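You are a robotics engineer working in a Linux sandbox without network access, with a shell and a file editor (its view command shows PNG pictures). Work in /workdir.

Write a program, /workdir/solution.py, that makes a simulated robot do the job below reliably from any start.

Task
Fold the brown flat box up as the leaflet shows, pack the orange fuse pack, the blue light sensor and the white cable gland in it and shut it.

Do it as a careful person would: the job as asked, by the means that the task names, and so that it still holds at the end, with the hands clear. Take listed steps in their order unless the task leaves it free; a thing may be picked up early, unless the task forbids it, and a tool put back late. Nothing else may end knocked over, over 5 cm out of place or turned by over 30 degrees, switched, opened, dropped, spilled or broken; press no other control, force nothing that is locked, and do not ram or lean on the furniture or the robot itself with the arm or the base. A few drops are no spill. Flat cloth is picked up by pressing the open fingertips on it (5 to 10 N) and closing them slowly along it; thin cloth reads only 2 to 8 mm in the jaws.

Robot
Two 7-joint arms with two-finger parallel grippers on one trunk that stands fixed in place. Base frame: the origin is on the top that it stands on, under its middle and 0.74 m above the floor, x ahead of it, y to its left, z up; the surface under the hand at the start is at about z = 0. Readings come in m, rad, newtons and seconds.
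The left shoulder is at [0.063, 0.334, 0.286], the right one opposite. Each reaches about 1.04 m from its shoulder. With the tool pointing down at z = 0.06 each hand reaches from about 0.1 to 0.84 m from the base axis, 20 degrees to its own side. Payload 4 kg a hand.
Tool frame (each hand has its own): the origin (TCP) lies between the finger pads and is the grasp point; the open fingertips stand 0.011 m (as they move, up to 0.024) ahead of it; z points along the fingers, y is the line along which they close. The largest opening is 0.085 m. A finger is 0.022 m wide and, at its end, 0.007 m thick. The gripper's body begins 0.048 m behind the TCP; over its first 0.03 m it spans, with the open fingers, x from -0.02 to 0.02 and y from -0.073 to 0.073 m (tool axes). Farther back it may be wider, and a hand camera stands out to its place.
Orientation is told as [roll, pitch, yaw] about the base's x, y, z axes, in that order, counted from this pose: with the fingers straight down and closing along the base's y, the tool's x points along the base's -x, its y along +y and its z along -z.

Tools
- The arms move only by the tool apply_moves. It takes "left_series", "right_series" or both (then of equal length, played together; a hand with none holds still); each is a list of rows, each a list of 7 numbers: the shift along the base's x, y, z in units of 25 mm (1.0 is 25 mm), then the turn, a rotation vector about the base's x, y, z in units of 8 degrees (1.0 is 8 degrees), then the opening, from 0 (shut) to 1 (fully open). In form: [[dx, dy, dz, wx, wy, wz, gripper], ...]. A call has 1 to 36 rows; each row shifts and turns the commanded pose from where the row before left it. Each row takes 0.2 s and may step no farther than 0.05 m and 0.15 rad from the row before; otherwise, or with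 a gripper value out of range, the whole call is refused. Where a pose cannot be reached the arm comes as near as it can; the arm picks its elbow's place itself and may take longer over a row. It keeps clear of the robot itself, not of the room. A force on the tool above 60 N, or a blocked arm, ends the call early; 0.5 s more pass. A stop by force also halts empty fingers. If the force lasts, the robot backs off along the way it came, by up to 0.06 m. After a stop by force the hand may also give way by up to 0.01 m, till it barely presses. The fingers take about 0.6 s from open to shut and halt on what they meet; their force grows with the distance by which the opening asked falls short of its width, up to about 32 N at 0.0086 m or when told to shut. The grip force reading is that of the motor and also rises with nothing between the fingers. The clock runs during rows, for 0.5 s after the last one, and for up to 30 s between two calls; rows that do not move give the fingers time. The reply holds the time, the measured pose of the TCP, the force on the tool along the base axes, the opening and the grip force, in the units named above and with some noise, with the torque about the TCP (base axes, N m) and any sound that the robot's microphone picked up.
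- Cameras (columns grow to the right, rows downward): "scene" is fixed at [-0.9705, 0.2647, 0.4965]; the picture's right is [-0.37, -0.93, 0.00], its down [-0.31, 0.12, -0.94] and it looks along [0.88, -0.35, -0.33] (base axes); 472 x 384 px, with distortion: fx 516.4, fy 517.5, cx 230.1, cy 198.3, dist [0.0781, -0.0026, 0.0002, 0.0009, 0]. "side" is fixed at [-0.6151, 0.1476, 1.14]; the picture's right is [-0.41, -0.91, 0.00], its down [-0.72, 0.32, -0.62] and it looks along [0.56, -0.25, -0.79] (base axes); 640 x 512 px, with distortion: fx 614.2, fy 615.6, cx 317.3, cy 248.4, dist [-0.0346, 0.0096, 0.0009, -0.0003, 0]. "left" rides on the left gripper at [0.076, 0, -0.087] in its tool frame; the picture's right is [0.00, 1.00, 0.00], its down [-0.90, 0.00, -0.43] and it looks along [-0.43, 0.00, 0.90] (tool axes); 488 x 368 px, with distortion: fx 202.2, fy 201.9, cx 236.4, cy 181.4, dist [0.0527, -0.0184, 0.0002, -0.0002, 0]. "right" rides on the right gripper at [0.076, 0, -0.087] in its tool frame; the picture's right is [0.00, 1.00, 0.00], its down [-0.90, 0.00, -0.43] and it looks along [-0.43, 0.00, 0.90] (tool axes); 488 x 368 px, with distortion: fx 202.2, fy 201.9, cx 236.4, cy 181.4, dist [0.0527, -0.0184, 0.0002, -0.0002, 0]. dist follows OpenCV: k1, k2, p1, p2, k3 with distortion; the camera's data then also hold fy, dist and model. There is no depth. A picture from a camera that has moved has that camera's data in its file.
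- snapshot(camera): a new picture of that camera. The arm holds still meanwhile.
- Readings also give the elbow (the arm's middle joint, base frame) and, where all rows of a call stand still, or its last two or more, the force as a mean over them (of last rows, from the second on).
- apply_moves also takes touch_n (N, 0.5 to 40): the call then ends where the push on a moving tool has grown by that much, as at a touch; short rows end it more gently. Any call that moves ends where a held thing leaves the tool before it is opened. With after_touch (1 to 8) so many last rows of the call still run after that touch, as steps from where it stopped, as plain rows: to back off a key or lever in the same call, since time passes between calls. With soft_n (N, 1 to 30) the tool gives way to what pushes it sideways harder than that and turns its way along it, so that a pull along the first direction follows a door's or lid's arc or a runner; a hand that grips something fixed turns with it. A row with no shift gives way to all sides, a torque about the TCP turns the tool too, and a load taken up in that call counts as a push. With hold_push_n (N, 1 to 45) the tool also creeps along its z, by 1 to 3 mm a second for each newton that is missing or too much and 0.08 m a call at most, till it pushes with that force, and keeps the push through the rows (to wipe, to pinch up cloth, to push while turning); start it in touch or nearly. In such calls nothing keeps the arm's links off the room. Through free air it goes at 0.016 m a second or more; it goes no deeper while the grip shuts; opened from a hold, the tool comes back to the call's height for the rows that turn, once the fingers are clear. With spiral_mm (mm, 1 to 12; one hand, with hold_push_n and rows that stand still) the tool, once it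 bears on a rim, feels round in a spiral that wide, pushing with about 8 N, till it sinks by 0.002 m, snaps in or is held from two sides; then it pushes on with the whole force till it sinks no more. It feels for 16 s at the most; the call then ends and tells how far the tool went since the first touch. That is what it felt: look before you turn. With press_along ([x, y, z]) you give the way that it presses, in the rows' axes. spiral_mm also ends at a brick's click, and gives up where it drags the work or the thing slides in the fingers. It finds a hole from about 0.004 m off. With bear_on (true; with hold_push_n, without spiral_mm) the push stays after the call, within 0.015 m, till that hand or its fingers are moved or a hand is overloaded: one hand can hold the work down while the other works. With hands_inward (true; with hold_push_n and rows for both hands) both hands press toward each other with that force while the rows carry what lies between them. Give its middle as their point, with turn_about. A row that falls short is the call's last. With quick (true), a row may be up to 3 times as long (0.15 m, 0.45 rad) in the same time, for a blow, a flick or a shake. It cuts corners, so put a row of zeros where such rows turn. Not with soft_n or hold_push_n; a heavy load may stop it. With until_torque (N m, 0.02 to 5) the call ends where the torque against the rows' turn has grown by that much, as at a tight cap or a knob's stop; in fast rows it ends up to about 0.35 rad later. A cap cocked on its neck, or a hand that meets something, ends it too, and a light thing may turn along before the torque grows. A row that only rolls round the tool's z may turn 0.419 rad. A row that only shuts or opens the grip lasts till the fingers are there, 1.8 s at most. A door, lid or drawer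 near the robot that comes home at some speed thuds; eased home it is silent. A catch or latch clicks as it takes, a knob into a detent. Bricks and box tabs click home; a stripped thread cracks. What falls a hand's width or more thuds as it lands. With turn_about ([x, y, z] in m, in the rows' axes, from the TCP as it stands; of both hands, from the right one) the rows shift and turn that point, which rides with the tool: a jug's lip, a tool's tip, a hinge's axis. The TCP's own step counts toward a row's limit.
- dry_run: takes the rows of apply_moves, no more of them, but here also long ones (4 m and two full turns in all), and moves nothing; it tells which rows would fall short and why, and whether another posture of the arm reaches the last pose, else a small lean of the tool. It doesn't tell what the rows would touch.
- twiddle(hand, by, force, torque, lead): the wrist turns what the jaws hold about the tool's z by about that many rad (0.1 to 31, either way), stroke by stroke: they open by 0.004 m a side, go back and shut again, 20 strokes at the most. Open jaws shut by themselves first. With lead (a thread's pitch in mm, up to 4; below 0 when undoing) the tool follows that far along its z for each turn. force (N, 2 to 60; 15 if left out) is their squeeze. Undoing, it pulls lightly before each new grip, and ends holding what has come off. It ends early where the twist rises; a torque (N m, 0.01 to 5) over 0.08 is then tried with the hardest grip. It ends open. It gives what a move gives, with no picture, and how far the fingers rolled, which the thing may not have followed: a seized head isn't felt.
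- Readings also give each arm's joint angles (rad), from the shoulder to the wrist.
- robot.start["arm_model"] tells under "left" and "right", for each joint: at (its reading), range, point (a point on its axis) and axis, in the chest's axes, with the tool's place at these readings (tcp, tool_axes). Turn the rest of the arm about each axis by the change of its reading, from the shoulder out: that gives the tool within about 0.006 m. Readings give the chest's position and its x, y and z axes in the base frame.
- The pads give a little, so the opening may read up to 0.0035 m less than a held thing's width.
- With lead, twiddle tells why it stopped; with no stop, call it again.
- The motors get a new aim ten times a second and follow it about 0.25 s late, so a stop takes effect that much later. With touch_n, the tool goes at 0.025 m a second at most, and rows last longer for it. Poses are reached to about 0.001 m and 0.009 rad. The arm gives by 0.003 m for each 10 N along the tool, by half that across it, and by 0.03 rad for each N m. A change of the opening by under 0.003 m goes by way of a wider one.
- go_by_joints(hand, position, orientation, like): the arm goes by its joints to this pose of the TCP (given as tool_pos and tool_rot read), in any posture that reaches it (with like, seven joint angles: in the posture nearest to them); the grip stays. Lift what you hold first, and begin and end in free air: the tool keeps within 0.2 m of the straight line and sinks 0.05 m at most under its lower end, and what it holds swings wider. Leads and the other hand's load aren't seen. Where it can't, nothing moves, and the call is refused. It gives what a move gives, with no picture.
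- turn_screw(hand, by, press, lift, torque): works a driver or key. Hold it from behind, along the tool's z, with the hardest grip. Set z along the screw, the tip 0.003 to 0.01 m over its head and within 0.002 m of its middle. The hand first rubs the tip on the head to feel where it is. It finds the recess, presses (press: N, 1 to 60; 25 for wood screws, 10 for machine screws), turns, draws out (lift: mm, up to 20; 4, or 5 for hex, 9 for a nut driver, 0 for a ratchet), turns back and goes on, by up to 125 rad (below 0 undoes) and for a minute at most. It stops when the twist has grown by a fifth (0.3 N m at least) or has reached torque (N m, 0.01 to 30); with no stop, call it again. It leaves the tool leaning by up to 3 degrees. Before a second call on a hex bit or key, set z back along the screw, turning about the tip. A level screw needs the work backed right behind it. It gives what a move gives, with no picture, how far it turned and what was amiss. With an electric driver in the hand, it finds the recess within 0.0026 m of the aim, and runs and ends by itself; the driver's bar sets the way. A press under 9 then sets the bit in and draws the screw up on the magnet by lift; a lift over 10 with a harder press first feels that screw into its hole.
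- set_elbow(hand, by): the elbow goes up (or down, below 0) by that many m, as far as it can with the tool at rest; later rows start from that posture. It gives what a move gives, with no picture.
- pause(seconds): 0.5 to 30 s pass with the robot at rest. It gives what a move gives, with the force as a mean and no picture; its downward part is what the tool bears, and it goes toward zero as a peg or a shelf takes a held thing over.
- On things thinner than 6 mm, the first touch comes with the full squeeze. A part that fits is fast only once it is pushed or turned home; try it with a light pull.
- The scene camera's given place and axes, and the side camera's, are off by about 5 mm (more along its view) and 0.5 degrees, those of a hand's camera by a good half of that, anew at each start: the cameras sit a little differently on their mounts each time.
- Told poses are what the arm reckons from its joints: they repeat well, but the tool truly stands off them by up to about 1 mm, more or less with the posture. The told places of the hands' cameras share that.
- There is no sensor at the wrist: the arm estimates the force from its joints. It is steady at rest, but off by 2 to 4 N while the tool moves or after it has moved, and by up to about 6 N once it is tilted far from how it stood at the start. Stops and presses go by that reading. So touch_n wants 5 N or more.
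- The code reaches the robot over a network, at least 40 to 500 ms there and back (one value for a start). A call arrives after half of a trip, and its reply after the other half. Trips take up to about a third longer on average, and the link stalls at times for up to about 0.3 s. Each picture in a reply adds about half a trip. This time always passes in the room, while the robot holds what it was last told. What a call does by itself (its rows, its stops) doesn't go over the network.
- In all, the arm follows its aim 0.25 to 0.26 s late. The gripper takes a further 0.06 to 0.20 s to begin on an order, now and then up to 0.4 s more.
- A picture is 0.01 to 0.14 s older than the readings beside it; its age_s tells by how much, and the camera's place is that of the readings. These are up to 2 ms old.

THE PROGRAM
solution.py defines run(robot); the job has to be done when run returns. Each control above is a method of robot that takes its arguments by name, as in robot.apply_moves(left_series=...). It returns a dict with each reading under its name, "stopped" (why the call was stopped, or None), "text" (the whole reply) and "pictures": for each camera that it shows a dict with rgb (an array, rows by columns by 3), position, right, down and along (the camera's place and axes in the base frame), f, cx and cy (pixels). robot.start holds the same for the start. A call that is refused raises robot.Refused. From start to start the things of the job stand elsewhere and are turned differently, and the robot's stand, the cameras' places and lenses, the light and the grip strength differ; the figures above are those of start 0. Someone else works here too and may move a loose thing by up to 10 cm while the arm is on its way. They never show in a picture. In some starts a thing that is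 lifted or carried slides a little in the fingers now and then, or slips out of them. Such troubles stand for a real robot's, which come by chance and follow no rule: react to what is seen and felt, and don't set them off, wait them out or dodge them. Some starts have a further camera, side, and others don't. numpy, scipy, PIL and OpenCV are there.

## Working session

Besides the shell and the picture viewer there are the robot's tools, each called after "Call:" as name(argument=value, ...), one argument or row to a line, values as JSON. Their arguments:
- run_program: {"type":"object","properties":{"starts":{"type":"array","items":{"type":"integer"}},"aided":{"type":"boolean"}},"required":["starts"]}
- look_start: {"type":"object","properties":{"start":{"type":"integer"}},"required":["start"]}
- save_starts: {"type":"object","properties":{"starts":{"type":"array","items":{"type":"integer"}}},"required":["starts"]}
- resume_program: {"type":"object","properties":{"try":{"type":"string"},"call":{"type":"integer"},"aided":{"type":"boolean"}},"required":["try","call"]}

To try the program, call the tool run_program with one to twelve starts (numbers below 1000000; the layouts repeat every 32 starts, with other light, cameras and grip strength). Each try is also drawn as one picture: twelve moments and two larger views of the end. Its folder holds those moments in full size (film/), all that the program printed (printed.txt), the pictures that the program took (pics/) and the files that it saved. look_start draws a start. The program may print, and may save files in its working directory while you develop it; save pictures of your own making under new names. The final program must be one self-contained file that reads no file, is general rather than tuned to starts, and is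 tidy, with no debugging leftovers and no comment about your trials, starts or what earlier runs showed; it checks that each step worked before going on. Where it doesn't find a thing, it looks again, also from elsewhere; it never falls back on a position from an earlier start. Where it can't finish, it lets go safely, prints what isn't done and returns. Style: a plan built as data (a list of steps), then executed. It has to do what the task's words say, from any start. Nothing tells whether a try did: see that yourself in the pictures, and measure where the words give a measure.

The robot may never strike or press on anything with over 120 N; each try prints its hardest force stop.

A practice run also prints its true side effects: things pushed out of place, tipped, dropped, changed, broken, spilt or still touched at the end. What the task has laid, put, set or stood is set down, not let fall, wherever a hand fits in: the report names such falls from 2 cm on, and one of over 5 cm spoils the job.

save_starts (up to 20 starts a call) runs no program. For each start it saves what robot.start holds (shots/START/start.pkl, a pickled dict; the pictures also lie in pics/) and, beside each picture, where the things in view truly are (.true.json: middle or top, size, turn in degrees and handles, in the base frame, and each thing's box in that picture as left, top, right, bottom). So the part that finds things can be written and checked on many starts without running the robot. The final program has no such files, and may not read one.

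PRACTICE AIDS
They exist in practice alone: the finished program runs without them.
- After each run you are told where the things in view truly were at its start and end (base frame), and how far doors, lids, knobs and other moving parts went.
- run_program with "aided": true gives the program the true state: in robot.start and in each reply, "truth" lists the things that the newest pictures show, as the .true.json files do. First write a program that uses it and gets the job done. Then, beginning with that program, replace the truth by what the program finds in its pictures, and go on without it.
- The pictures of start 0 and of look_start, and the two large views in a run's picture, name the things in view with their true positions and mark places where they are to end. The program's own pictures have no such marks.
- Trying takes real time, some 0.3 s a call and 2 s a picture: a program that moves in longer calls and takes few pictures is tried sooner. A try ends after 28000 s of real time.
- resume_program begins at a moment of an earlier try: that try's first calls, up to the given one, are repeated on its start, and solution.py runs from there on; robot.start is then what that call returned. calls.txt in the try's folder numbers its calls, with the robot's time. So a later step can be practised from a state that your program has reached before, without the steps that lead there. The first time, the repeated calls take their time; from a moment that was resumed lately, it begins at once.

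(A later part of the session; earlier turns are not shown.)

```bash
cd /workdir; cat > tab.py <<'E'
import json,glob,pickle,numpy as np
for s in range(32):
    T={}
    for f in glob.glob(f'shots/{s}/pics/*.true.json'):
        for t in json.load(open(f))['things']: T[t['name']]=t
    d=pickle.load(open(f'shots/{s}/start.pkl','rb'))
    b=T.get('brown flat box'); i=T.get('brown flat box inside')
    print(s,list(d['pictures']),'L',d['left_tool_pos'],'R',d['right_tool_pos'], d['chest position'])
    for n,t in T.items():
        print('    ',n,{k:v for k,v in t.items() if k in('centre','top','size','yaw','pivot','axis','handles')}) if (s<4 or 'box ' not in n or 'inside' in n) else None
E
python3 tab.py
```

```text
0 ['scene', 'right', 'left', 'side'] L [0.5384, -0.072, 0.3044] R [0.4426, -0.6085, 0.2889] [-0.0, -0.0001, 0.2858]
     brown flat box {'centre': [0.148, -0.138, 0.002], 'size': [0.193, 0.163, 0.003], 'yaw': 80.0}
     orange fuse pack {'centre': [0.448, -0.462, 0.009], 'size': [0.062, 0.038, 0.017], 'yaw': -142.0}
     brown flat box inside {'top': [0.146, -0.138, 0.003], 'size': [0.166, 0.126], 'yaw': 80.0}
     blue light sensor {'centre': [0.272, -0.449, 0.009], 'size': [0.062, 0.037, 0.018], 'yaw': -65.0}
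     white cable gland {'centre': [0.348, -0.423, 0.01], 'size': [0.038, 0.02, 0.023], 'yaw': -54.0}
     leaflet {'centre': [0.39, 0.096, 0.133], 'size': [0.42, 0.193, 0.265], 'yaw': -47.0}
     brown flat box inner wall {'centre': [0.31, -0.166, 0.002], 'handles': [[0.327, -0.169, 0.002]], 'axis': [-0.17, -0.99, 0.0], 'pivot': [0.285, -0.162, 0.002]}
     brown flat box right front ear {'centre': [0.274, -0.036, 0.002], 'handles': [[0.296, -0.044, 0.002]], 'axis': [-0.17, -0.99, 0.0], 'pivot': [0.245, -0.031, 0.002]}
     brown flat box wall top {'centre': [0.282, -0.161, 0.002], 'axis': [-0.17, -0.99, 0.0], 'pivot': [0.278, -0.161, 0.002]}
     brown flat box front wall {'centre': [0.253, -0.156, 0.002], 'axis': [-0.17, -0.99, 0.0], 'pivot': [0.228, -0.152, 0.002]}
1 ['scene', 'right', 'left', 'side'] L [0.3758, -0.0143, 0.2363] R [0.4157, -0.469, 0.3231] [-0.0, 0.0, 0.2859]
     brown flat box {'centre': [0.217, -0.406, 0.002], 'size': [0.193, 0.163, 0.003], 'yaw': 42.0}
     orange fuse pack {'centre': [0.401, -0.614, 0.009], 'size': [0.062, 0.038, 0.017], 'yaw': 144.0}
     brown flat box inside {'top': [0.216, -0.404, 0.003], 'size': [0.166, 0.126], 'yaw': 42.0}
     blue light sensor {'centre': [0.43, -0.51, 0.009], 'size': [0.062, 0.037, 0.018], 'yaw': -157.0}
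     white cable gland {'centre': [0.586, -0.514, 0.01], 'size': [0.038, 0.02, 0.023], 'yaw': -26.0}
     leaflet {'centre': [0.585, -0.146, 0.133], 'size': [0.42, 0.193, 0.265], 'yaw': -40.0}
     brown flat box right front ear {'centre': [0.38, -0.404, 0.002], 'handles': [[0.392, -0.424, 0.002]], 'axis': [-0.75, -0.67, 0.0], 'pivot': [0.361, -0.382, 0.002]}
     brown flat box inner wall {'centre': [0.327, -0.528, 0.002], 'handles': [[0.339, -0.541, 0.002]], 'axis': [-0.75, -0.67, 0.0], 'pivot': [0.31, -0.51, 0.002]}
     brown flat box wall top {'centre': [0.308, -0.507, 0.002], 'axis': [-0.75, -0.67, 0.0], 'pivot': [0.306, -0.505, 0.002]}
     brown flat box front wall {'centre': [0.289, -0.486, 0.002], 'axis': [-0.75, -0.67, 0.0], 'pivot': [0.272, -0.467, 0.002]}
     brown flat box right lid wing {'centre': [0.159, -0.173, 0.002], 'handles': [[0.162, -0.154, 0.002]], 'axis': [0.67, -0.75, 0.0], 'pivot': [0.146, -0.188, 0.002]}
     brown flat box right back ear {'centre': [0.237, -0.245, 0.002], 'handles': [[0.219, -0.231, 0.002]], 'axis': [0.75, 0.67, 0.0], 'pivot': [0.257, -0.266, 0.002]}
     brown flat box right side {'centre': [0.308, -0.324, 0.002], 'axis': [0.67, -0.75, 0.0], 'pivot': [0.289, -0.341, 0.002]}
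     brown flat box left front ear {'centre': [0.198, -0.567, 0.002], 'handles': [[0.221, -0.577, 0.002]], 'axis': [-0.75, -0.67, 0.0], 'pivot': [0.178, -0.546, 0.002]}
     brown flat box left side {'centre': [0.126, -0.487, 0.002], 'axis': [-0.67, 0.75, 0.0], 'pivot': [0.145, -0.47, 0.002]}
     brown flat box back wall {'centre': [0.146, -0.326, 0.002], 'axis': [0.75, 0.67, 0.0], 'pivot': [0.163, -0.345, 0.002]}
2 ['scene', 'right', 'left', 'side'] L [0.3735, -0.0495, 0.2467] R [0.4672, -0.5471, 0.2775] [-0.0002, 0.0001, 0.2856]
     brown flat box {'centre': [0.296, -0.373, 0.002], 'size': [0.193, 0.163, 0.003], 'yaw': 41.0}
     orange fuse pack {'centre': [0.433, -0.719, 0.009], 'size': [0.062, 0.038, 0.017], 'yaw': 135.0}
     brown flat box inside {'top': [0.295, -0.372, 0.003], 'size': [0.166, 0.126], 'yaw': 41.0}
     blue light sensor {'centre': [0.636, -0.531, 0.009], 'size': [0.062, 0.037, 0.018], 'yaw': -9.0}
     white cable gland {'centre': [0.514, -0.445, 0.01], 'size': [0.038, 0.02, 0.023], 'yaw': 10.0}
     leaflet {'centre': [0.411, -0.049, 0.133], 'size': [0.42, 0.193, 0.265], 'yaw': -38.0}
     brown flat box inner wall {'centre': [0.403, -0.498, 0.002], 'handles': [[0.414, -0.511, 0.002]], 'axis': [-0.76, -0.65, 0.0], 'pivot': [0.387, -0.479, 0.002]}
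     brown flat box right lid wing {'centre': [0.243, -0.139, 0.002], 'handles': [[0.247, -0.12, 0.002]], 'axis': [0.65, -0.76, 0.0], 'pivot': [0.23, -0.154, 0.002]}
     brown flat box wall top {'centre': [0.385, -0.477, 0.002], 'axis': [-0.76, -0.65, 0.0], 'pivot': [0.382, -0.474, 0.002]}
     brown flat box right back ear {'centre': [0.319, -0.213, 0.002], 'handles': [[0.302, -0.199, 0.002]], 'axis': [0.76, 0.65, 0.0], 'pivot': [0.339, -0.234, 0.002]}
     brown flat box front wall {'centre': [0.366, -0.455, 0.002], 'axis': [-0.76, -0.65, 0.0], 'pivot': [0.349, -0.435, 0.002]}
     brown flat box right front ear {'centre': [0.459, -0.376, 0.002], 'handles': [[0.47, -0.396, 0.002]], 'axis': [-0.76, -0.65, 0.0], 'pivot': [0.44, -0.353, 0.002]}
     brown flat box left front ear {'centre': [0.273, -0.534, 0.002], 'handles': [[0.296, -0.545, 0.002]], 'axis': [-0.76, -0.65, 0.0], 'pivot': [0.254, -0.512, 0.002]}
     brown flat box right side {'centre': [0.389, -0.294, 0.002], 'axis': [0.65, -0.76, 0.0], 'pivot': [0.369, -0.311, 0.002]}
     brown flat box lid {'centre': [0.16, -0.214, 0.002], 'axis': [0.76, 0.65, 0.0], 'pivot': [0.21, -0.272, 0.002]}
     brown flat box back wall {'centre': [0.226, -0.292, 0.002], 'axis': [0.76, 0.65, 0.0], 'pivot': [0.243, -0.311, 0.002]}
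3 ['scene', 'right', 'left', 'side'] L [0.3724, -0.0542, 0.2456] R [0.4231, -0.5938, 0.2536] [-0.0001, 0.0, 0.2857]
     brown flat box {'centre': [0.32, -0.283, 0.002], 'size': [0.193, 0.163, 0.003], 'yaw': 70.0}
     orange fuse pack {'centre': [0.241, -0.525, 0.009], 'size': [0.062, 0.038, 0.017], 'yaw': -79.0}
     brown flat box inside {'top': [0.318, -0.283, 0.003], 'size': [0.166, 0.126], 'yaw': 70.0}
     blue light sensor {'centre': [0.439, -0.61, 0.009], 'size': [0.062, 0.037, 0.018], 'yaw': -159.0}
     white cable gland {'centre': [0.485, -0.511, 0.01], 'size': [0.038, 0.02, 0.023], 'yaw': -52.0}
     leaflet {'centre': [0.451, -0.013, 0.133], 'size': [0.42, 0.193, 0.265], 'yaw': -32.0}
     brown flat box right side {'centre': [0.361, -0.168, 0.002], 'axis': [0.94, -0.34, 0.0], 'pivot': [0.353, -0.192, 0.002]}
     brown flat box right back ear {'centre': [0.261, -0.132, 0.002], 'handles': [[0.239, -0.129, 0.002]], 'axis': [0.34, 0.94, 0.0], 'pivot': [0.288, -0.141, 0.002]}
     brown flat box right front ear {'centre': [0.462, -0.205, 0.002], 'handles': [[0.482, -0.216, 0.002]], 'axis': [-0.34, -0.94, 0.0], 'pivot': [0.435, -0.194, 0.002]}
     brown flat box left front ear {'centre': [0.38, -0.434, 0.002], 'handles': [[0.404, -0.432, 0.002]], 'axis': [-0.34, -0.94, 0.0], 'pivot': [0.352, -0.425, 0.002]}
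     brown flat box right lid wing {'centre': [0.158, -0.106, 0.002], 'handles': [[0.152, -0.088, 0.002]], 'axis': [0.94, -0.34, 0.0], 'pivot': [0.154, -0.126, 0.002]}
     brown flat box back wall {'centre': [0.219, -0.247, 0.002], 'axis': [0.34, 0.94, 0.0], 'pivot': [0.243, -0.256, 0.002]}
     brown flat box left side {'centre': [0.278, -0.398, 0.002], 'axis': [-0.94, 0.34, 0.0], 'pivot': [0.287, -0.374, 0.002]}
     brown flat box inner wall {'centre': [0.475, -0.339, 0.002], 'handles': [[0.491, -0.345, 0.002]], 'axis': [-0.34, -0.94, 0.0], 'pivot': [0.451, -0.33, 0.002]}
     brown flat box front wall {'centre': [0.421, -0.32, 0.002], 'axis': [-0.34, -0.94, 0.0], 'pivot': [0.397, -0.311, 0.002]}
     brown flat box wall top {'centre': [0.448, -0.329, 0.002], 'axis': [-0.34, -0.94, 0.0], 'pivot': [0.445, -0.328, 0.002]}
4 ['scene', 'right', 'left', 'side'] L [0.3758, -0.0166, 0.2684] R [0.3956, -0.486, 0.3185] [-0.0, 0.0001, 0.2857]
     brown flat box {'centre': [0.288, -0.399, 0.002], 'size': [0.193, 0.163, 0.003], 'yaw': 79.0}
     orange fuse pack {'centre': [0.414, -0.663, 0.009], 'size': [0.062, 0.038, 0.017], 'yaw': 160.0}
     brown flat box inside {'top': [0.287, -0.399, 0.003], 'size': [0.166, 0.126], 'yaw': 79.0}
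     blue light sensor {'centre': [0.535, -0.418, 0.009], 'size': [0.062, 0.037, 0.018], 'yaw': 75.0}
     white cable gland {'centre': [0.476, -0.554, 0.01], 'size': [0.038, 0.02, 0.023], 'yaw': 7.0}
     leaflet {'centre': [0.49, -0.08, 0.133], 'size': [0.42, 0.193, 0.265], 'yaw': -62.0}
5 ['scene', 'right', 'left', 'side'] L [0.4361, 0.1435, 0.2783] R [0.5128, -0.3983, 0.3015] [0.0001, -0.0001, 0.2857]
     brown flat box {'centre': [0.01, 0.155, 0.002], 'size': [0.193, 0.163, 0.003], 'yaw': 8.0}
     orange fuse pack {'centre': [0.175, -0.063, 0.009], 'size': [0.062, 0.038, 0.017], 'yaw': -150.0}
     brown flat box inside {'top': [0.01, 0.156, 0.003], 'size': [0.166, 0.126], 'yaw': 8.0}
     blue light sensor {'centre': [0.013, -0.137, 0.009], 'size': [0.062, 0.037, 0.018], 'yaw': -140.0}
     white cable gland {'centre': [0.098, -0.168, 0.01], 'size': [0.038, 0.02, 0.023], 'yaw': -98.0}
     leaflet {'centre': [0.328, 0.309, 0.133], 'size': [0.42, 0.193, 0.265], 'yaw': -89.0}
6 ['scene', 'right', 'left', 'side'] L [0.3763, -0.0095, 0.2626] R [0.4299, -0.5303, 0.3377] [-0.0001, 0.0001, 0.286]
     brown flat box {'centre': [0.279, -0.376, 0.002], 'size': [0.193, 0.163, 0.003], 'yaw': 56.0}
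     orange fuse pack {'centre': [0.594, -0.621, 0.009], 'size': [0.062, 0.038, 0.017], 'yaw': -125.0}
     brown flat box inside {'top': [0.277, -0.375, 0.003], 'size': [0.166, 0.126], 'yaw': 56.0}
     blue light sensor {'centre': [0.447, -0.625, 0.009], 'size': [0.062, 0.037, 0.018], 'yaw': 73.0}
     white cable gland {'centre': [0.517, -0.524, 0.01], 'size': [0.038, 0.02, 0.023], 'yaw': -26.0}
     leaflet {'centre': [0.568, -0.181, 0.133], 'size': [0.42, 0.193, 0.265], 'yaw': -55.0}
7 ['scene', 'right', 'left', 'side'] L [0.541, -0.0495, 0.2985] R [0.4284, -0.6187, 0.2597] [0.0001, -0.0001, 0.2858]
     brown flat box {'centre': [0.243, -0.381, 0.002], 'size': [0.193, 0.163, 0.003], 'yaw': 59.0}
     orange fuse pack {'centre': [0.653, -0.532, 0.009], 'size': [0.062, 0.038, 0.017], 'yaw': -178.0}
     brown flat box inside {'top': [0.241, -0.38, 0.003], 'size': [0.166, 0.126], 'yaw': 59.0}
     blue light sensor {'centre': [0.516, -0.757, 0.009], 'size': [0.062, 0.037, 0.018], 'yaw': -86.0}
     white cable gland {'centre': [0.565, -0.518, 0.01], 'size': [0.038, 0.02, 0.023], 'yaw': -37.0}
     leaflet {'centre': [0.442, -0.132, 0.133], 'size': [0.42, 0.193, 0.265], 'yaw': -50.0}
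8 ['scene', 'right', 'left', 'side'] L [0.4192, 0.1893, 0.2851] R [0.4966, -0.2219, 0.2824] [-0.0001, 0.0, 0.2858]
     brown flat box {'centre': [0.162, -0.143, 0.002], 'size': [0.193, 0.163, 0.003], 'yaw': -178.0}
     orange fuse pack {'centre': [0.08, 0.179, 0.009], 'size': [0.062, 0.038, 0.017], 'yaw': -92.0}
     brown flat box inside {'top': [0.162, -0.145, 0.003], 'size': [0.166, 0.126], 'yaw': -178.0}
     blue light sensor {'centre': [0.202, 0.117, 0.009], 'size': [0.062, 0.037, 0.018], 'yaw': 72.0}
9 ['scene', 'right', 'left', 'side'] L [0.4518, -0.0833, 0.3203] R [0.4806, -0.5305, 0.3112] [-0.0, 0.0002, 0.2858]
     brown flat box {'centre': [0.224, -0.262, 0.002], 'size': [0.193, 0.163, 0.003], 'yaw': 44.0}
     orange fuse pack {'centre': [0.3, -0.574, 0.009], 'size': [0.062, 0.038, 0.017], 'yaw': -123.0}
     brown flat box inside {'top': [0.222, -0.261, 0.003], 'size': [0.166, 0.126], 'yaw': 44.0}
     blue light sensor {'centre': [0.399, -0.545, 0.009], 'size': [0.062, 0.037, 0.018], 'yaw': -99.0}
     white cable gland {'centre': [0.399, -0.397, 0.01], 'size': [0.038, 0.02, 0.023], 'yaw': -42.0}
     leaflet {'centre': [0.395, -0.026, 0.133], 'size': [0.42, 0.193, 0.265], 'yaw': -54.0}
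10 ['scene', 'right', 'left', 'side'] L [0.5388, -0.071, 0.3058] R [0.4041, -0.4798, 0.2896] [-0.0001, 0.0001, 0.2858]
     brown flat box {'centre': [0.282, -0.382, 0.002], 'size': [0.193, 0.163, 0.003], 'yaw': 72.0}
     orange fuse pack {'centre': [0.468, -0.585, 0.009], 'size': [0.062, 0.038, 0.017], 'yaw': -48.0}
     brown flat box inside {'top': [0.28, -0.381, 0.003], 'size': [0.166, 0.126], 'yaw': 72.0}
     blue light sensor {'centre': [0.586, -0.44, 0.009], 'size': [0.062, 0.037, 0.018], 'yaw': -65.0}
     white cable gland {'centre': [0.503, -0.383, 0.01], 'size': [0.038, 0.02, 0.023], 'yaw': -9.0}
     leaflet {'centre': [0.362, -0.05, 0.133], 'size': [0.42, 0.193, 0.265], 'yaw': -39.0}
11 ['scene', 'right', 'left', 'side'] L [0.3737, -0.0414, 0.342] R [0.4207, -0.6233, 0.259] [0.0002, -0.0001, 0.286]
     brown flat box {'centre': [0.241, -0.388, 0.002], 'size': [0.193, 0.163, 0.003], 'yaw': 28.0}
     orange fuse pack {'centre': [0.442, -0.701, 0.009], 'size': [0.062, 0.038, 0.017], 'yaw': 169.0}
     brown flat box inside {'top': [0.241, -0.387, 0.003], 'size': [0.166, 0.126], 'yaw': 28.0}
     blue light sensor {'centre': [0.419, -0.588, 0.009], 'size': [0.062, 0.037, 0.018], 'yaw': 55.0}
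     white cable gland {'centre': [0.499, -0.381, 0.01], 'size': [0.038, 0.02, 0.023], 'yaw': -6.0}
     leaflet {'centre': [0.363, -0.03, 0.133], 'size': [0.42, 0.193, 0.265], 'yaw': -25.0}
12 ['scene', 'right', 'left', 'side'] L [0.5432, -0.0074, 0.3304] R [0.4645, -0.5919, 0.2488] [0.0, 0.0, 0.2858]
     brown flat box {'centre': [0.301, -0.373, 0.002], 'size': [0.193, 0.163, 0.003], 'yaw': 25.0}
     orange fuse pack {'centre': [0.446, -0.619, 0.009], 'size': [0.062, 0.038, 0.017], 'yaw': 34.0}
     brown flat box inside {'top': [0.3, -0.372, 0.003], 'size': [0.166, 0.126], 'yaw': 25.0}
     blue light sensor {'centre': [0.531, -0.343, 0.009], 'size': [0.062, 0.037, 0.018], 'yaw': -62.0}
     white cable gland {'centre': [0.584, -0.467, 0.01], 'size': [0.038, 0.02, 0.023], 'yaw': -38.0}
     leaflet {'centre': [0.504, -0.078, 0.133], 'size': [0.42, 0.193, 0.265], 'yaw': -39.0}
13 ['scene', 'right', 'left', 'side'] L [0.5428, -0.031, 0.317] R [0.4736, -0.5279, 0.2968] [0.0001, 0.0, 0.286]
     brown flat box {'centre': [0.191, -0.212, 0.002], 'size': [0.193, 0.163, 0.003], 'yaw': 44.0}
     orange fuse pack {'centre': [0.329, -0.494, 0.009], 'size': [0.062, 0.038, 0.017], 'yaw': 84.0}
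     brown flat box inside {'top': [0.19, -0.211, 0.003], 'size': [0.166, 0.126], 'yaw': 44.0}
     blue light sensor {'centre': [0.245, -0.525, 0.009], 'size': [0.062, 0.037, 0.018], 'yaw': -26.0}
     white cable gland {'centre': [0.421, -0.393, 0.01], 'size': [0.038, 0.02, 0.023], 'yaw': -33.0}
     leaflet {'centre': [0.285, 0.082, 0.133], 'size': [0.42, 0.193, 0.265], 'yaw': -38.0}
14 ['scene', 'right', 'left', 'side'] L [0.4533, -0.0808, 0.3275] R [0.4258, -0.4604, 0.342] [0.0001, 0.0001, 0.2857]
     brown flat box {'centre': [0.325, -0.393, 0.002], 'size': [0.193, 0.163, 0.003], 'yaw': 43.0}
     orange fuse pack {'centre': [0.55, -0.58, 0.009], 'size': [0.062, 0.038, 0.017], 'yaw': 122.0}
     brown flat box inside {'top': [0.323, -0.392, 0.003], 'size': [0.166, 0.126], 'yaw': 43.0}
     blue light sensor {'centre': [0.468, -0.624, 0.009], 'size': [0.062, 0.037, 0.018], 'yaw': -83.0}
     white cable gland {'centre': [0.588, -0.413, 0.01], 'size': [0.038, 0.02, 0.023], 'yaw': -51.0}
     leaflet {'centre': [0.51, -0.116, 0.133], 'size': [0.42, 0.193, 0.265], 'yaw': -39.0}
15 ['scene', 'right', 'left', 'side'] L [0.3739, -0.0457, 0.3241] R [0.4008, -0.6167, 0.2893] [0.0, 0.0, 0.2858]
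     brown flat box {'centre': [0.283, -0.359, 0.002], 'size': [0.193, 0.163, 0.003], 'yaw': 57.0}
     orange fuse pack {'centre': [0.634, -0.437, 0.009], 'size': [0.062, 0.038, 0.017], 'yaw': 48.0}
     brown flat box inside {'top': [0.282, -0.358, 0.003], 'size': [0.166, 0.126], 'yaw': 57.0}
     blue light sensor {'centre': [0.411, -0.638, 0.009], 'size': [0.062, 0.037, 0.018], 'yaw': -105.0}
     white cable gland {'centre': [0.449, -0.563, 0.01], 'size': [0.038, 0.02, 0.023], 'yaw': -66.0}
     leaflet {'centre': [0.468, -0.079, 0.133], 'size': [0.42, 0.193, 0.265], 'yaw': -35.0}
16 ['scene', 'right', 'left', 'side'] L [0.4593, -0.023, 0.275] R [0.4183, -0.5152, 0.2956] [0.0001, 0.0, 0.2858]
     brown flat box {'centre': [0.358, -0.433, 0.002], 'size': [0.193, 0.163, 0.003], 'yaw': 69.0}
     orange fuse pack {'centre': [0.629, -0.543, 0.009], 'size': [0.062, 0.038, 0.017], 'yaw': 68.0}
     brown flat box inside {'top': [0.357, -0.432, 0.003], 'size': [0.166, 0.126], 'yaw': 69.0}
     blue light sensor {'centre': [0.627, -0.412, 0.009], 'size': [0.062, 0.037, 0.018], 'yaw': 5.0}
     white cable gland {'centre': [0.465, -0.587, 0.01], 'size': [0.038, 0.02, 0.023], 'yaw': -41.0}
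     leaflet {'centre': [0.494, -0.124, 0.133], 'size': [0.42, 0.193, 0.265], 'yaw': -36.0}
17 ['scene', 'right', 'left', 'side'] L [0.3696, -0.0729, 0.3366] R [0.3839, -0.4738, 0.3332] [-0.0002, -0.0002, 0.2858]
     brown flat box {'centre': [0.277, -0.357, 0.002], 'size': [0.193, 0.163, 0.003], 'yaw': 64.0}
     orange fuse pack {'centre': [0.639, -0.52, 0.009], 'size': [0.062, 0.038, 0.017], 'yaw': -157.0}
     brown flat box inside {'top': [0.275, -0.356, 0.003], 'size': [0.166, 0.126], 'yaw': 64.0}
     blue light sensor {'centre': [0.501, -0.552, 0.009], 'size': [0.062, 0.037, 0.018], 'yaw': 136.0}
     white cable gland {'centre': [0.525, -0.395, 0.01], 'size': [0.038, 0.02, 0.023], 'yaw': -5.0}
     leaflet {'centre': [0.543, -0.109, 0.133], 'size': [0.42, 0.193, 0.265], 'yaw': -45.0}
18 ['scene', 'right', 'left', 'side'] L [0.5433, -0.0155, 0.3285] R [0.4361, -0.5509, 0.2972] [-0.0001, 0.0001, 0.2858]
     brown flat box {'centre': [0.279, -0.381, 0.002], 'size': [0.193, 0.163, 0.003], 'yaw': 70.0}
     orange fuse pack {'centre': [0.509, -0.659, 0.009], 'size': [0.062, 0.038, 0.017], 'yaw': 132.0}
     brown flat box inside {'top': [0.277, -0.381, 0.003], 'size': [0.166, 0.126], 'yaw': 70.0}
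     blue light sensor {'centre': [0.496, -0.454, 0.009], 'size': [0.062, 0.037, 0.018], 'yaw': 19.0}
     white cable gland {'centre': [0.59, -0.477, 0.01], 'size': [0.038, 0.02, 0.023], 'yaw': -1.0}
     leaflet {'centre': [0.532, -0.089, 0.133], 'size': [0.42, 0.193, 0.265], 'yaw': -43.0}
19 ['scene', 'right', 'left', 'side'] L [0.4531, -0.0777, 0.3423] R [0.4079, -0.4554, 0.3096] [0.0002, 0.0, 0.2859]
     brown flat box {'centre': [0.252, -0.28, 0.002], 'size': [0.193, 0.163, 0.003], 'yaw': 43.0}
     orange fuse pack {'centre': [0.384, -0.541, 0.009], 'size': [0.062, 0.038, 0.017], 'yaw': 100.0}
     brown flat box inside {'top': [0.251, -0.279, 0.003], 'size': [0.166, 0.126], 'yaw': 43.0}
     blue light sensor {'centre': [0.531, -0.35, 0.009], 'size': [0.062, 0.037, 0.018], 'yaw': 116.0}
     white cable gland {'centre': [0.501, -0.448, 0.01], 'size': [0.038, 0.02, 0.023], 'yaw': -22.0}
     leaflet {'centre': [0.354, 0.036, 0.133], 'size': [0.42, 0.193, 0.265], 'yaw': -26.0}
20 ['scene', 'right', 'left', 'side'] L [0.3754, -0.0262, 0.3412] R [0.4242, -0.4625, 0.3157] [-0.0002, 0.0001, 0.2859]
     brown flat box {'centre': [0.291, -0.391, 0.002], 'size': [0.193, 0.163, 0.003], 'yaw': 18.0}
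     orange fuse pack {'centre': [0.509, -0.592, 0.009], 'size': [0.062, 0.038, 0.017], 'yaw': -147.0}
     brown flat box inside {'top': [0.291, -0.39, 0.003], 'size': [0.166, 0.126], 'yaw': 18.0}
     blue light sensor {'centre': [0.608, -0.566, 0.009], 'size': [0.062, 0.037, 0.018], 'yaw': -38.0}
     white cable gland {'centre': [0.487, -0.492, 0.01], 'size': [0.038, 0.02, 0.023], 'yaw': -65.0}
     leaflet {'centre': [0.497, -0.092, 0.133], 'size': [0.42, 0.193, 0.265], 'yaw': -59.0}
21 ['scene', 'right', 'left', 'side'] L [0.4452, 0.4598, 0.2604] R [0.3736, 0.0438, 0.3283] [-0.0001, 0.0, 0.2858]
     brown flat box {'centre': [0.184, -0.015, 0.002], 'size': [0.193, 0.163, 0.003], 'yaw': -177.0}
     orange fuse pack {'centre': [0.264, 0.251, 0.009], 'size': [0.062, 0.038, 0.017], 'yaw': -97.0}
     brown flat box inside {'top': [0.184, -0.017, 0.003], 'size': [0.166, 0.126], 'yaw': -177.0}
     blue light sensor {'centre': [0.311, 0.338, 0.009], 'size': [0.062, 0.037, 0.018], 'yaw': -70.0}
     white cable gland {'centre': [0.159, 0.192, 0.01], 'size': [0.038, 0.02, 0.023], 'yaw': 142.0}
22 ['scene', 'right', 'left', 'side'] L [0.5272, 0.2688, 0.253] R [0.4244, -0.1762, 0.2868] [-0.0, 0.0002, 0.2857]
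     brown flat box {'centre': [0.212, -0.179, 0.002], 'size': [0.193, 0.163, 0.003], 'yaw': -179.0}
     orange fuse pack {'centre': [0.196, 0.08, 0.009], 'size': [0.062, 0.038, 0.017], 'yaw': -15.0}
     brown flat box inside {'top': [0.212, -0.181, 0.003], 'size': [0.166, 0.126], 'yaw': -179.0}
     blue light sensor {'centre': [0.245, 0.247, 0.009], 'size': [0.062, 0.037, 0.018], 'yaw': -128.0}
     white cable gland {'centre': [0.145, 0.188, 0.01], 'size': [0.038, 0.02, 0.023], 'yaw': 135.0}
23 ['scene', 'right', 'left', 'side'] L [0.3715, -0.0583, 0.2741] R [0.4133, -0.6288, 0.3124] [-0.0001, -0.0001, 0.2859]
     brown flat box {'centre': [0.32, -0.384, 0.002], 'size': [0.193, 0.163, 0.003], 'yaw': 59.0}
     orange fuse pack {'centre': [0.468, -0.654, 0.009], 'size': [0.062, 0.038, 0.017], 'yaw': 29.0}
     brown flat box inside {'top': [0.319, -0.383, 0.003], 'size': [0.166, 0.126], 'yaw': 59.0}
     blue light sensor {'centre': [0.322, -0.586, 0.009], 'size': [0.062, 0.037, 0.018], 'yaw': 59.0}
     white cable gland {'centre': [0.552, -0.447, 0.01], 'size': [0.038, 0.02, 0.023], 'yaw': -48.0}
     leaflet {'centre': [0.391, -0.058, 0.133], 'size': [0.42, 0.193, 0.265], 'yaw': -47.0}
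24 ['scene', 'right', 'left', 'side'] L [0.4541, -0.0755, 0.3414] R [0.3935, -0.4885, 0.3189] [-0.0002, 0.0001, 0.2858]
     brown flat box {'centre': [0.283, -0.349, 0.002], 'size': [0.193, 0.163, 0.003], 'yaw': 24.0}
     orange fuse pack {'centre': [0.468, -0.565, 0.009], 'size': [0.062, 0.038, 0.017], 'yaw': 10.0}
     brown flat box inside {'top': [0.282, -0.347, 0.003], 'size': [0.166, 0.126], 'yaw': 24.0}
     blue light sensor {'centre': [0.574, -0.634, 0.009], 'size': [0.062, 0.037, 0.018], 'yaw': 23.0}
     white cable gland {'centre': [0.556, -0.554, 0.01], 'size': [0.038, 0.02, 0.023], 'yaw': -41.0}
     leaflet {'centre': [0.546, -0.141, 0.133], 'size': [0.42, 0.193, 0.265], 'yaw': -56.0}
25 ['scene', 'right', 'left', 'side'] L [0.3725, -0.0519, 0.258] R [0.4709, -0.5956, 0.2649] [-0.0, -0.0002, 0.2858]
     brown flat box {'centre': [0.39, -0.37, 0.002], 'size': [0.193, 0.163, 0.003], 'yaw': 49.0}
     orange fuse pack {'centre': [0.325, -0.593, 0.009], 'size': [0.062, 0.038, 0.017], 'yaw': 94.0}
     brown flat box inside {'top': [0.389, -0.369, 0.003], 'size': [0.166, 0.126], 'yaw': 49.0}
     blue light sensor {'centre': [0.48, -0.689, 0.009], 'size': [0.062, 0.037, 0.018], 'yaw': -156.0}
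     white cable gland {'centre': [0.6, -0.504, 0.01], 'size': [0.038, 0.02, 0.023], 'yaw': -40.0}
     leaflet {'centre': [0.569, -0.18, 0.133], 'size': [0.42, 0.193, 0.265], 'yaw': -44.0}
26 ['scene', 'right', 'left', 'side'] L [0.5423, -0.037, 0.3121] R [0.3994, -0.5979, 0.3419] [-0.0001, 0.0001, 0.2859]
     brown flat box {'centre': [0.259, -0.377, 0.002], 'size': [0.193, 0.163, 0.003], 'yaw': 24.0}
     orange fuse pack {'centre': [0.652, -0.553, 0.009], 'size': [0.062, 0.038, 0.017], 'yaw': -156.0}
     brown flat box inside {'top': [0.259, -0.375, 0.003], 'size': [0.166, 0.126], 'yaw': 24.0}
     blue light sensor {'centre': [0.543, -0.667, 0.009], 'size': [0.062, 0.037, 0.018], 'yaw': 29.0}
     white cable gland {'centre': [0.564, -0.42, 0.01], 'size': [0.038, 0.02, 0.023], 'yaw': -15.0}
     leaflet {'centre': [0.568, -0.107, 0.133], 'size': [0.42, 0.193, 0.265], 'yaw': -49.0}
27 ['scene', 'right', 'left', 'side'] L [0.3751, -0.0278, 0.2489] R [0.4103, -0.5832, 0.2968] [0.0002, 0.0001, 0.2858]
     brown flat box {'centre': [0.363, -0.41, 0.002], 'size': [0.193, 0.163, 0.003], 'yaw': 51.0}
     orange fuse pack {'centre': [0.468, -0.692, 0.009], 'size': [0.062, 0.038, 0.017], 'yaw': -172.0}
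     brown flat box inside {'top': [0.362, -0.409, 0.003], 'size': [0.166, 0.126], 'yaw': 51.0}
     blue light sensor {'centre': [0.295, -0.593, 0.009], 'size': [0.062, 0.037, 0.018], 'yaw': -140.0}
     white cable gland {'centre': [0.546, -0.508, 0.01], 'size': [0.038, 0.02, 0.023], 'yaw': -61.0}
     leaflet {'centre': [0.474, -0.121, 0.133], 'size': [0.42, 0.193, 0.265], 'yaw': -49.0}
28 ['scene', 'right', 'left', 'side'] L [0.5409, -0.053, 0.3052] R [0.4951, -0.5495, 0.3016] [-0.0003, 0.0, 0.2859]
     brown flat box {'centre': [0.246, -0.407, 0.002], 'size': [0.193, 0.163, 0.003], 'yaw': 59.0}
     orange fuse pack {'centre': [0.573, -0.389, 0.009], 'size': [0.062, 0.038, 0.017], 'yaw': -12.0}
     brown flat box inside {'top': [0.244, -0.406, 0.003], 'size': [0.166, 0.126], 'yaw': 59.0}
     blue light sensor {'centre': [0.347, -0.645, 0.009], 'size': [0.062, 0.037, 0.018], 'yaw': 126.0}
     white cable gland {'centre': [0.525, -0.539, 0.01], 'size': [0.038, 0.02, 0.023], 'yaw': -19.0}
     leaflet {'centre': [0.429, -0.075, 0.133], 'size': [0.42, 0.193, 0.265], 'yaw': -35.0}
29 ['scene', 'right', 'left', 'side'] L [0.3758, -0.0179, 0.2617] R [0.4547, -0.5998, 0.2327] [-0.0001, -0.0, 0.286]
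     brown flat box {'centre': [0.284, -0.35, 0.002], 'size': [0.193, 0.163, 0.003], 'yaw': 59.0}
     orange fuse pack {'centre': [0.542, -0.247, 0.009], 'size': [0.062, 0.038, 0.017], 'yaw': 20.0}
     brown flat box inside {'top': [0.282, -0.349, 0.003], 'size': [0.166, 0.126], 'yaw': 59.0}
     blue light sensor {'centre': [0.355, -0.618, 0.009], 'size': [0.062, 0.037, 0.018], 'yaw': 114.0}
     white cable gland {'centre': [0.504, -0.51, 0.01], 'size': [0.038, 0.02, 0.023], 'yaw': -25.0}
     leaflet {'centre': [0.42, 0.015, 0.133], 'size': [0.42, 0.193, 0.265], 'yaw': -35.0}
30 ['scene', 'right', 'left', 'side'] L [0.3745, -0.0383, 0.3349] R [0.3394, -0.5201, 0.2597] [-0.0, -0.0, 0.2856]
     brown flat box {'centre': [0.225, -0.394, 0.002], 'size': [0.193, 0.163, 0.003], 'yaw': 50.0}
     orange fuse pack {'centre': [0.481, -0.3, 0.009], 'size': [0.062, 0.038, 0.017], 'yaw': -124.0}
     brown flat box inside {'top': [0.224, -0.393, 0.003], 'size': [0.166, 0.126], 'yaw': 50.0}
     blue light sensor {'centre': [0.501, -0.537, 0.009], 'size': [0.062, 0.037, 0.018], 'yaw': 174.0}
     white cable gland {'centre': [0.457, -0.452, 0.01], 'size': [0.038, 0.02, 0.023], 'yaw': -37.0}
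     leaflet {'centre': [0.313, 0.029, 0.133], 'size': [0.42, 0.193, 0.265], 'yaw': -51.0}
31 ['scene', 'right', 'left', 'side'] L [0.4495, 0.0973, 0.2623] R [0.4782, -0.2587, 0.2422] [0.0, -0.0001, 0.2857]
     brown flat box {'centre': [0.274, -0.14, 0.002], 'size': [0.193, 0.163, 0.003], 'yaw': 171.0}
     orange fuse pack {'centre': [0.137, 0.072, 0.009], 'size': [0.062, 0.038, 0.017], 'yaw': 93.0}
     brown flat box inside {'top': [0.274, -0.142, 0.003], 'size': [0.166, 0.126], 'yaw': 171.0}
     blue light sensor {'centre': [0.258, 0.113, 0.009], 'size': [0.062, 0.037, 0.018], 'yaw': 137.0}
     white cable gland {'centre': [0.068, 0.075, 0.01], 'size': [0.038, 0.02, 0.023], 'yaw': 66.0}
```

```bash
cd /workdir; python3 -c "
import pickle,cv2,numpy as np
for g in range(2):
  ims=[]
  for s in range(g*16,g*16+16):
    d=pickle.load(open(f'shots/{s}/start.pkl','rb'))
    p=d['pictures'].get('side',d['pictures']['scene'])
    im=cv2.resize(p['rgb'][...,::-1],(480,384)).copy()
    cv2.putText(im,str(s),(5,25),0,0.9,(0,255,255),2)
    ims.append(im)
  cv2.imwrite(f'pics/all{g}.png',np.vstack([np.hstack(ims[i*4:i*4+4]) for i in range(4)]))
"
```

```text
(no output)
```

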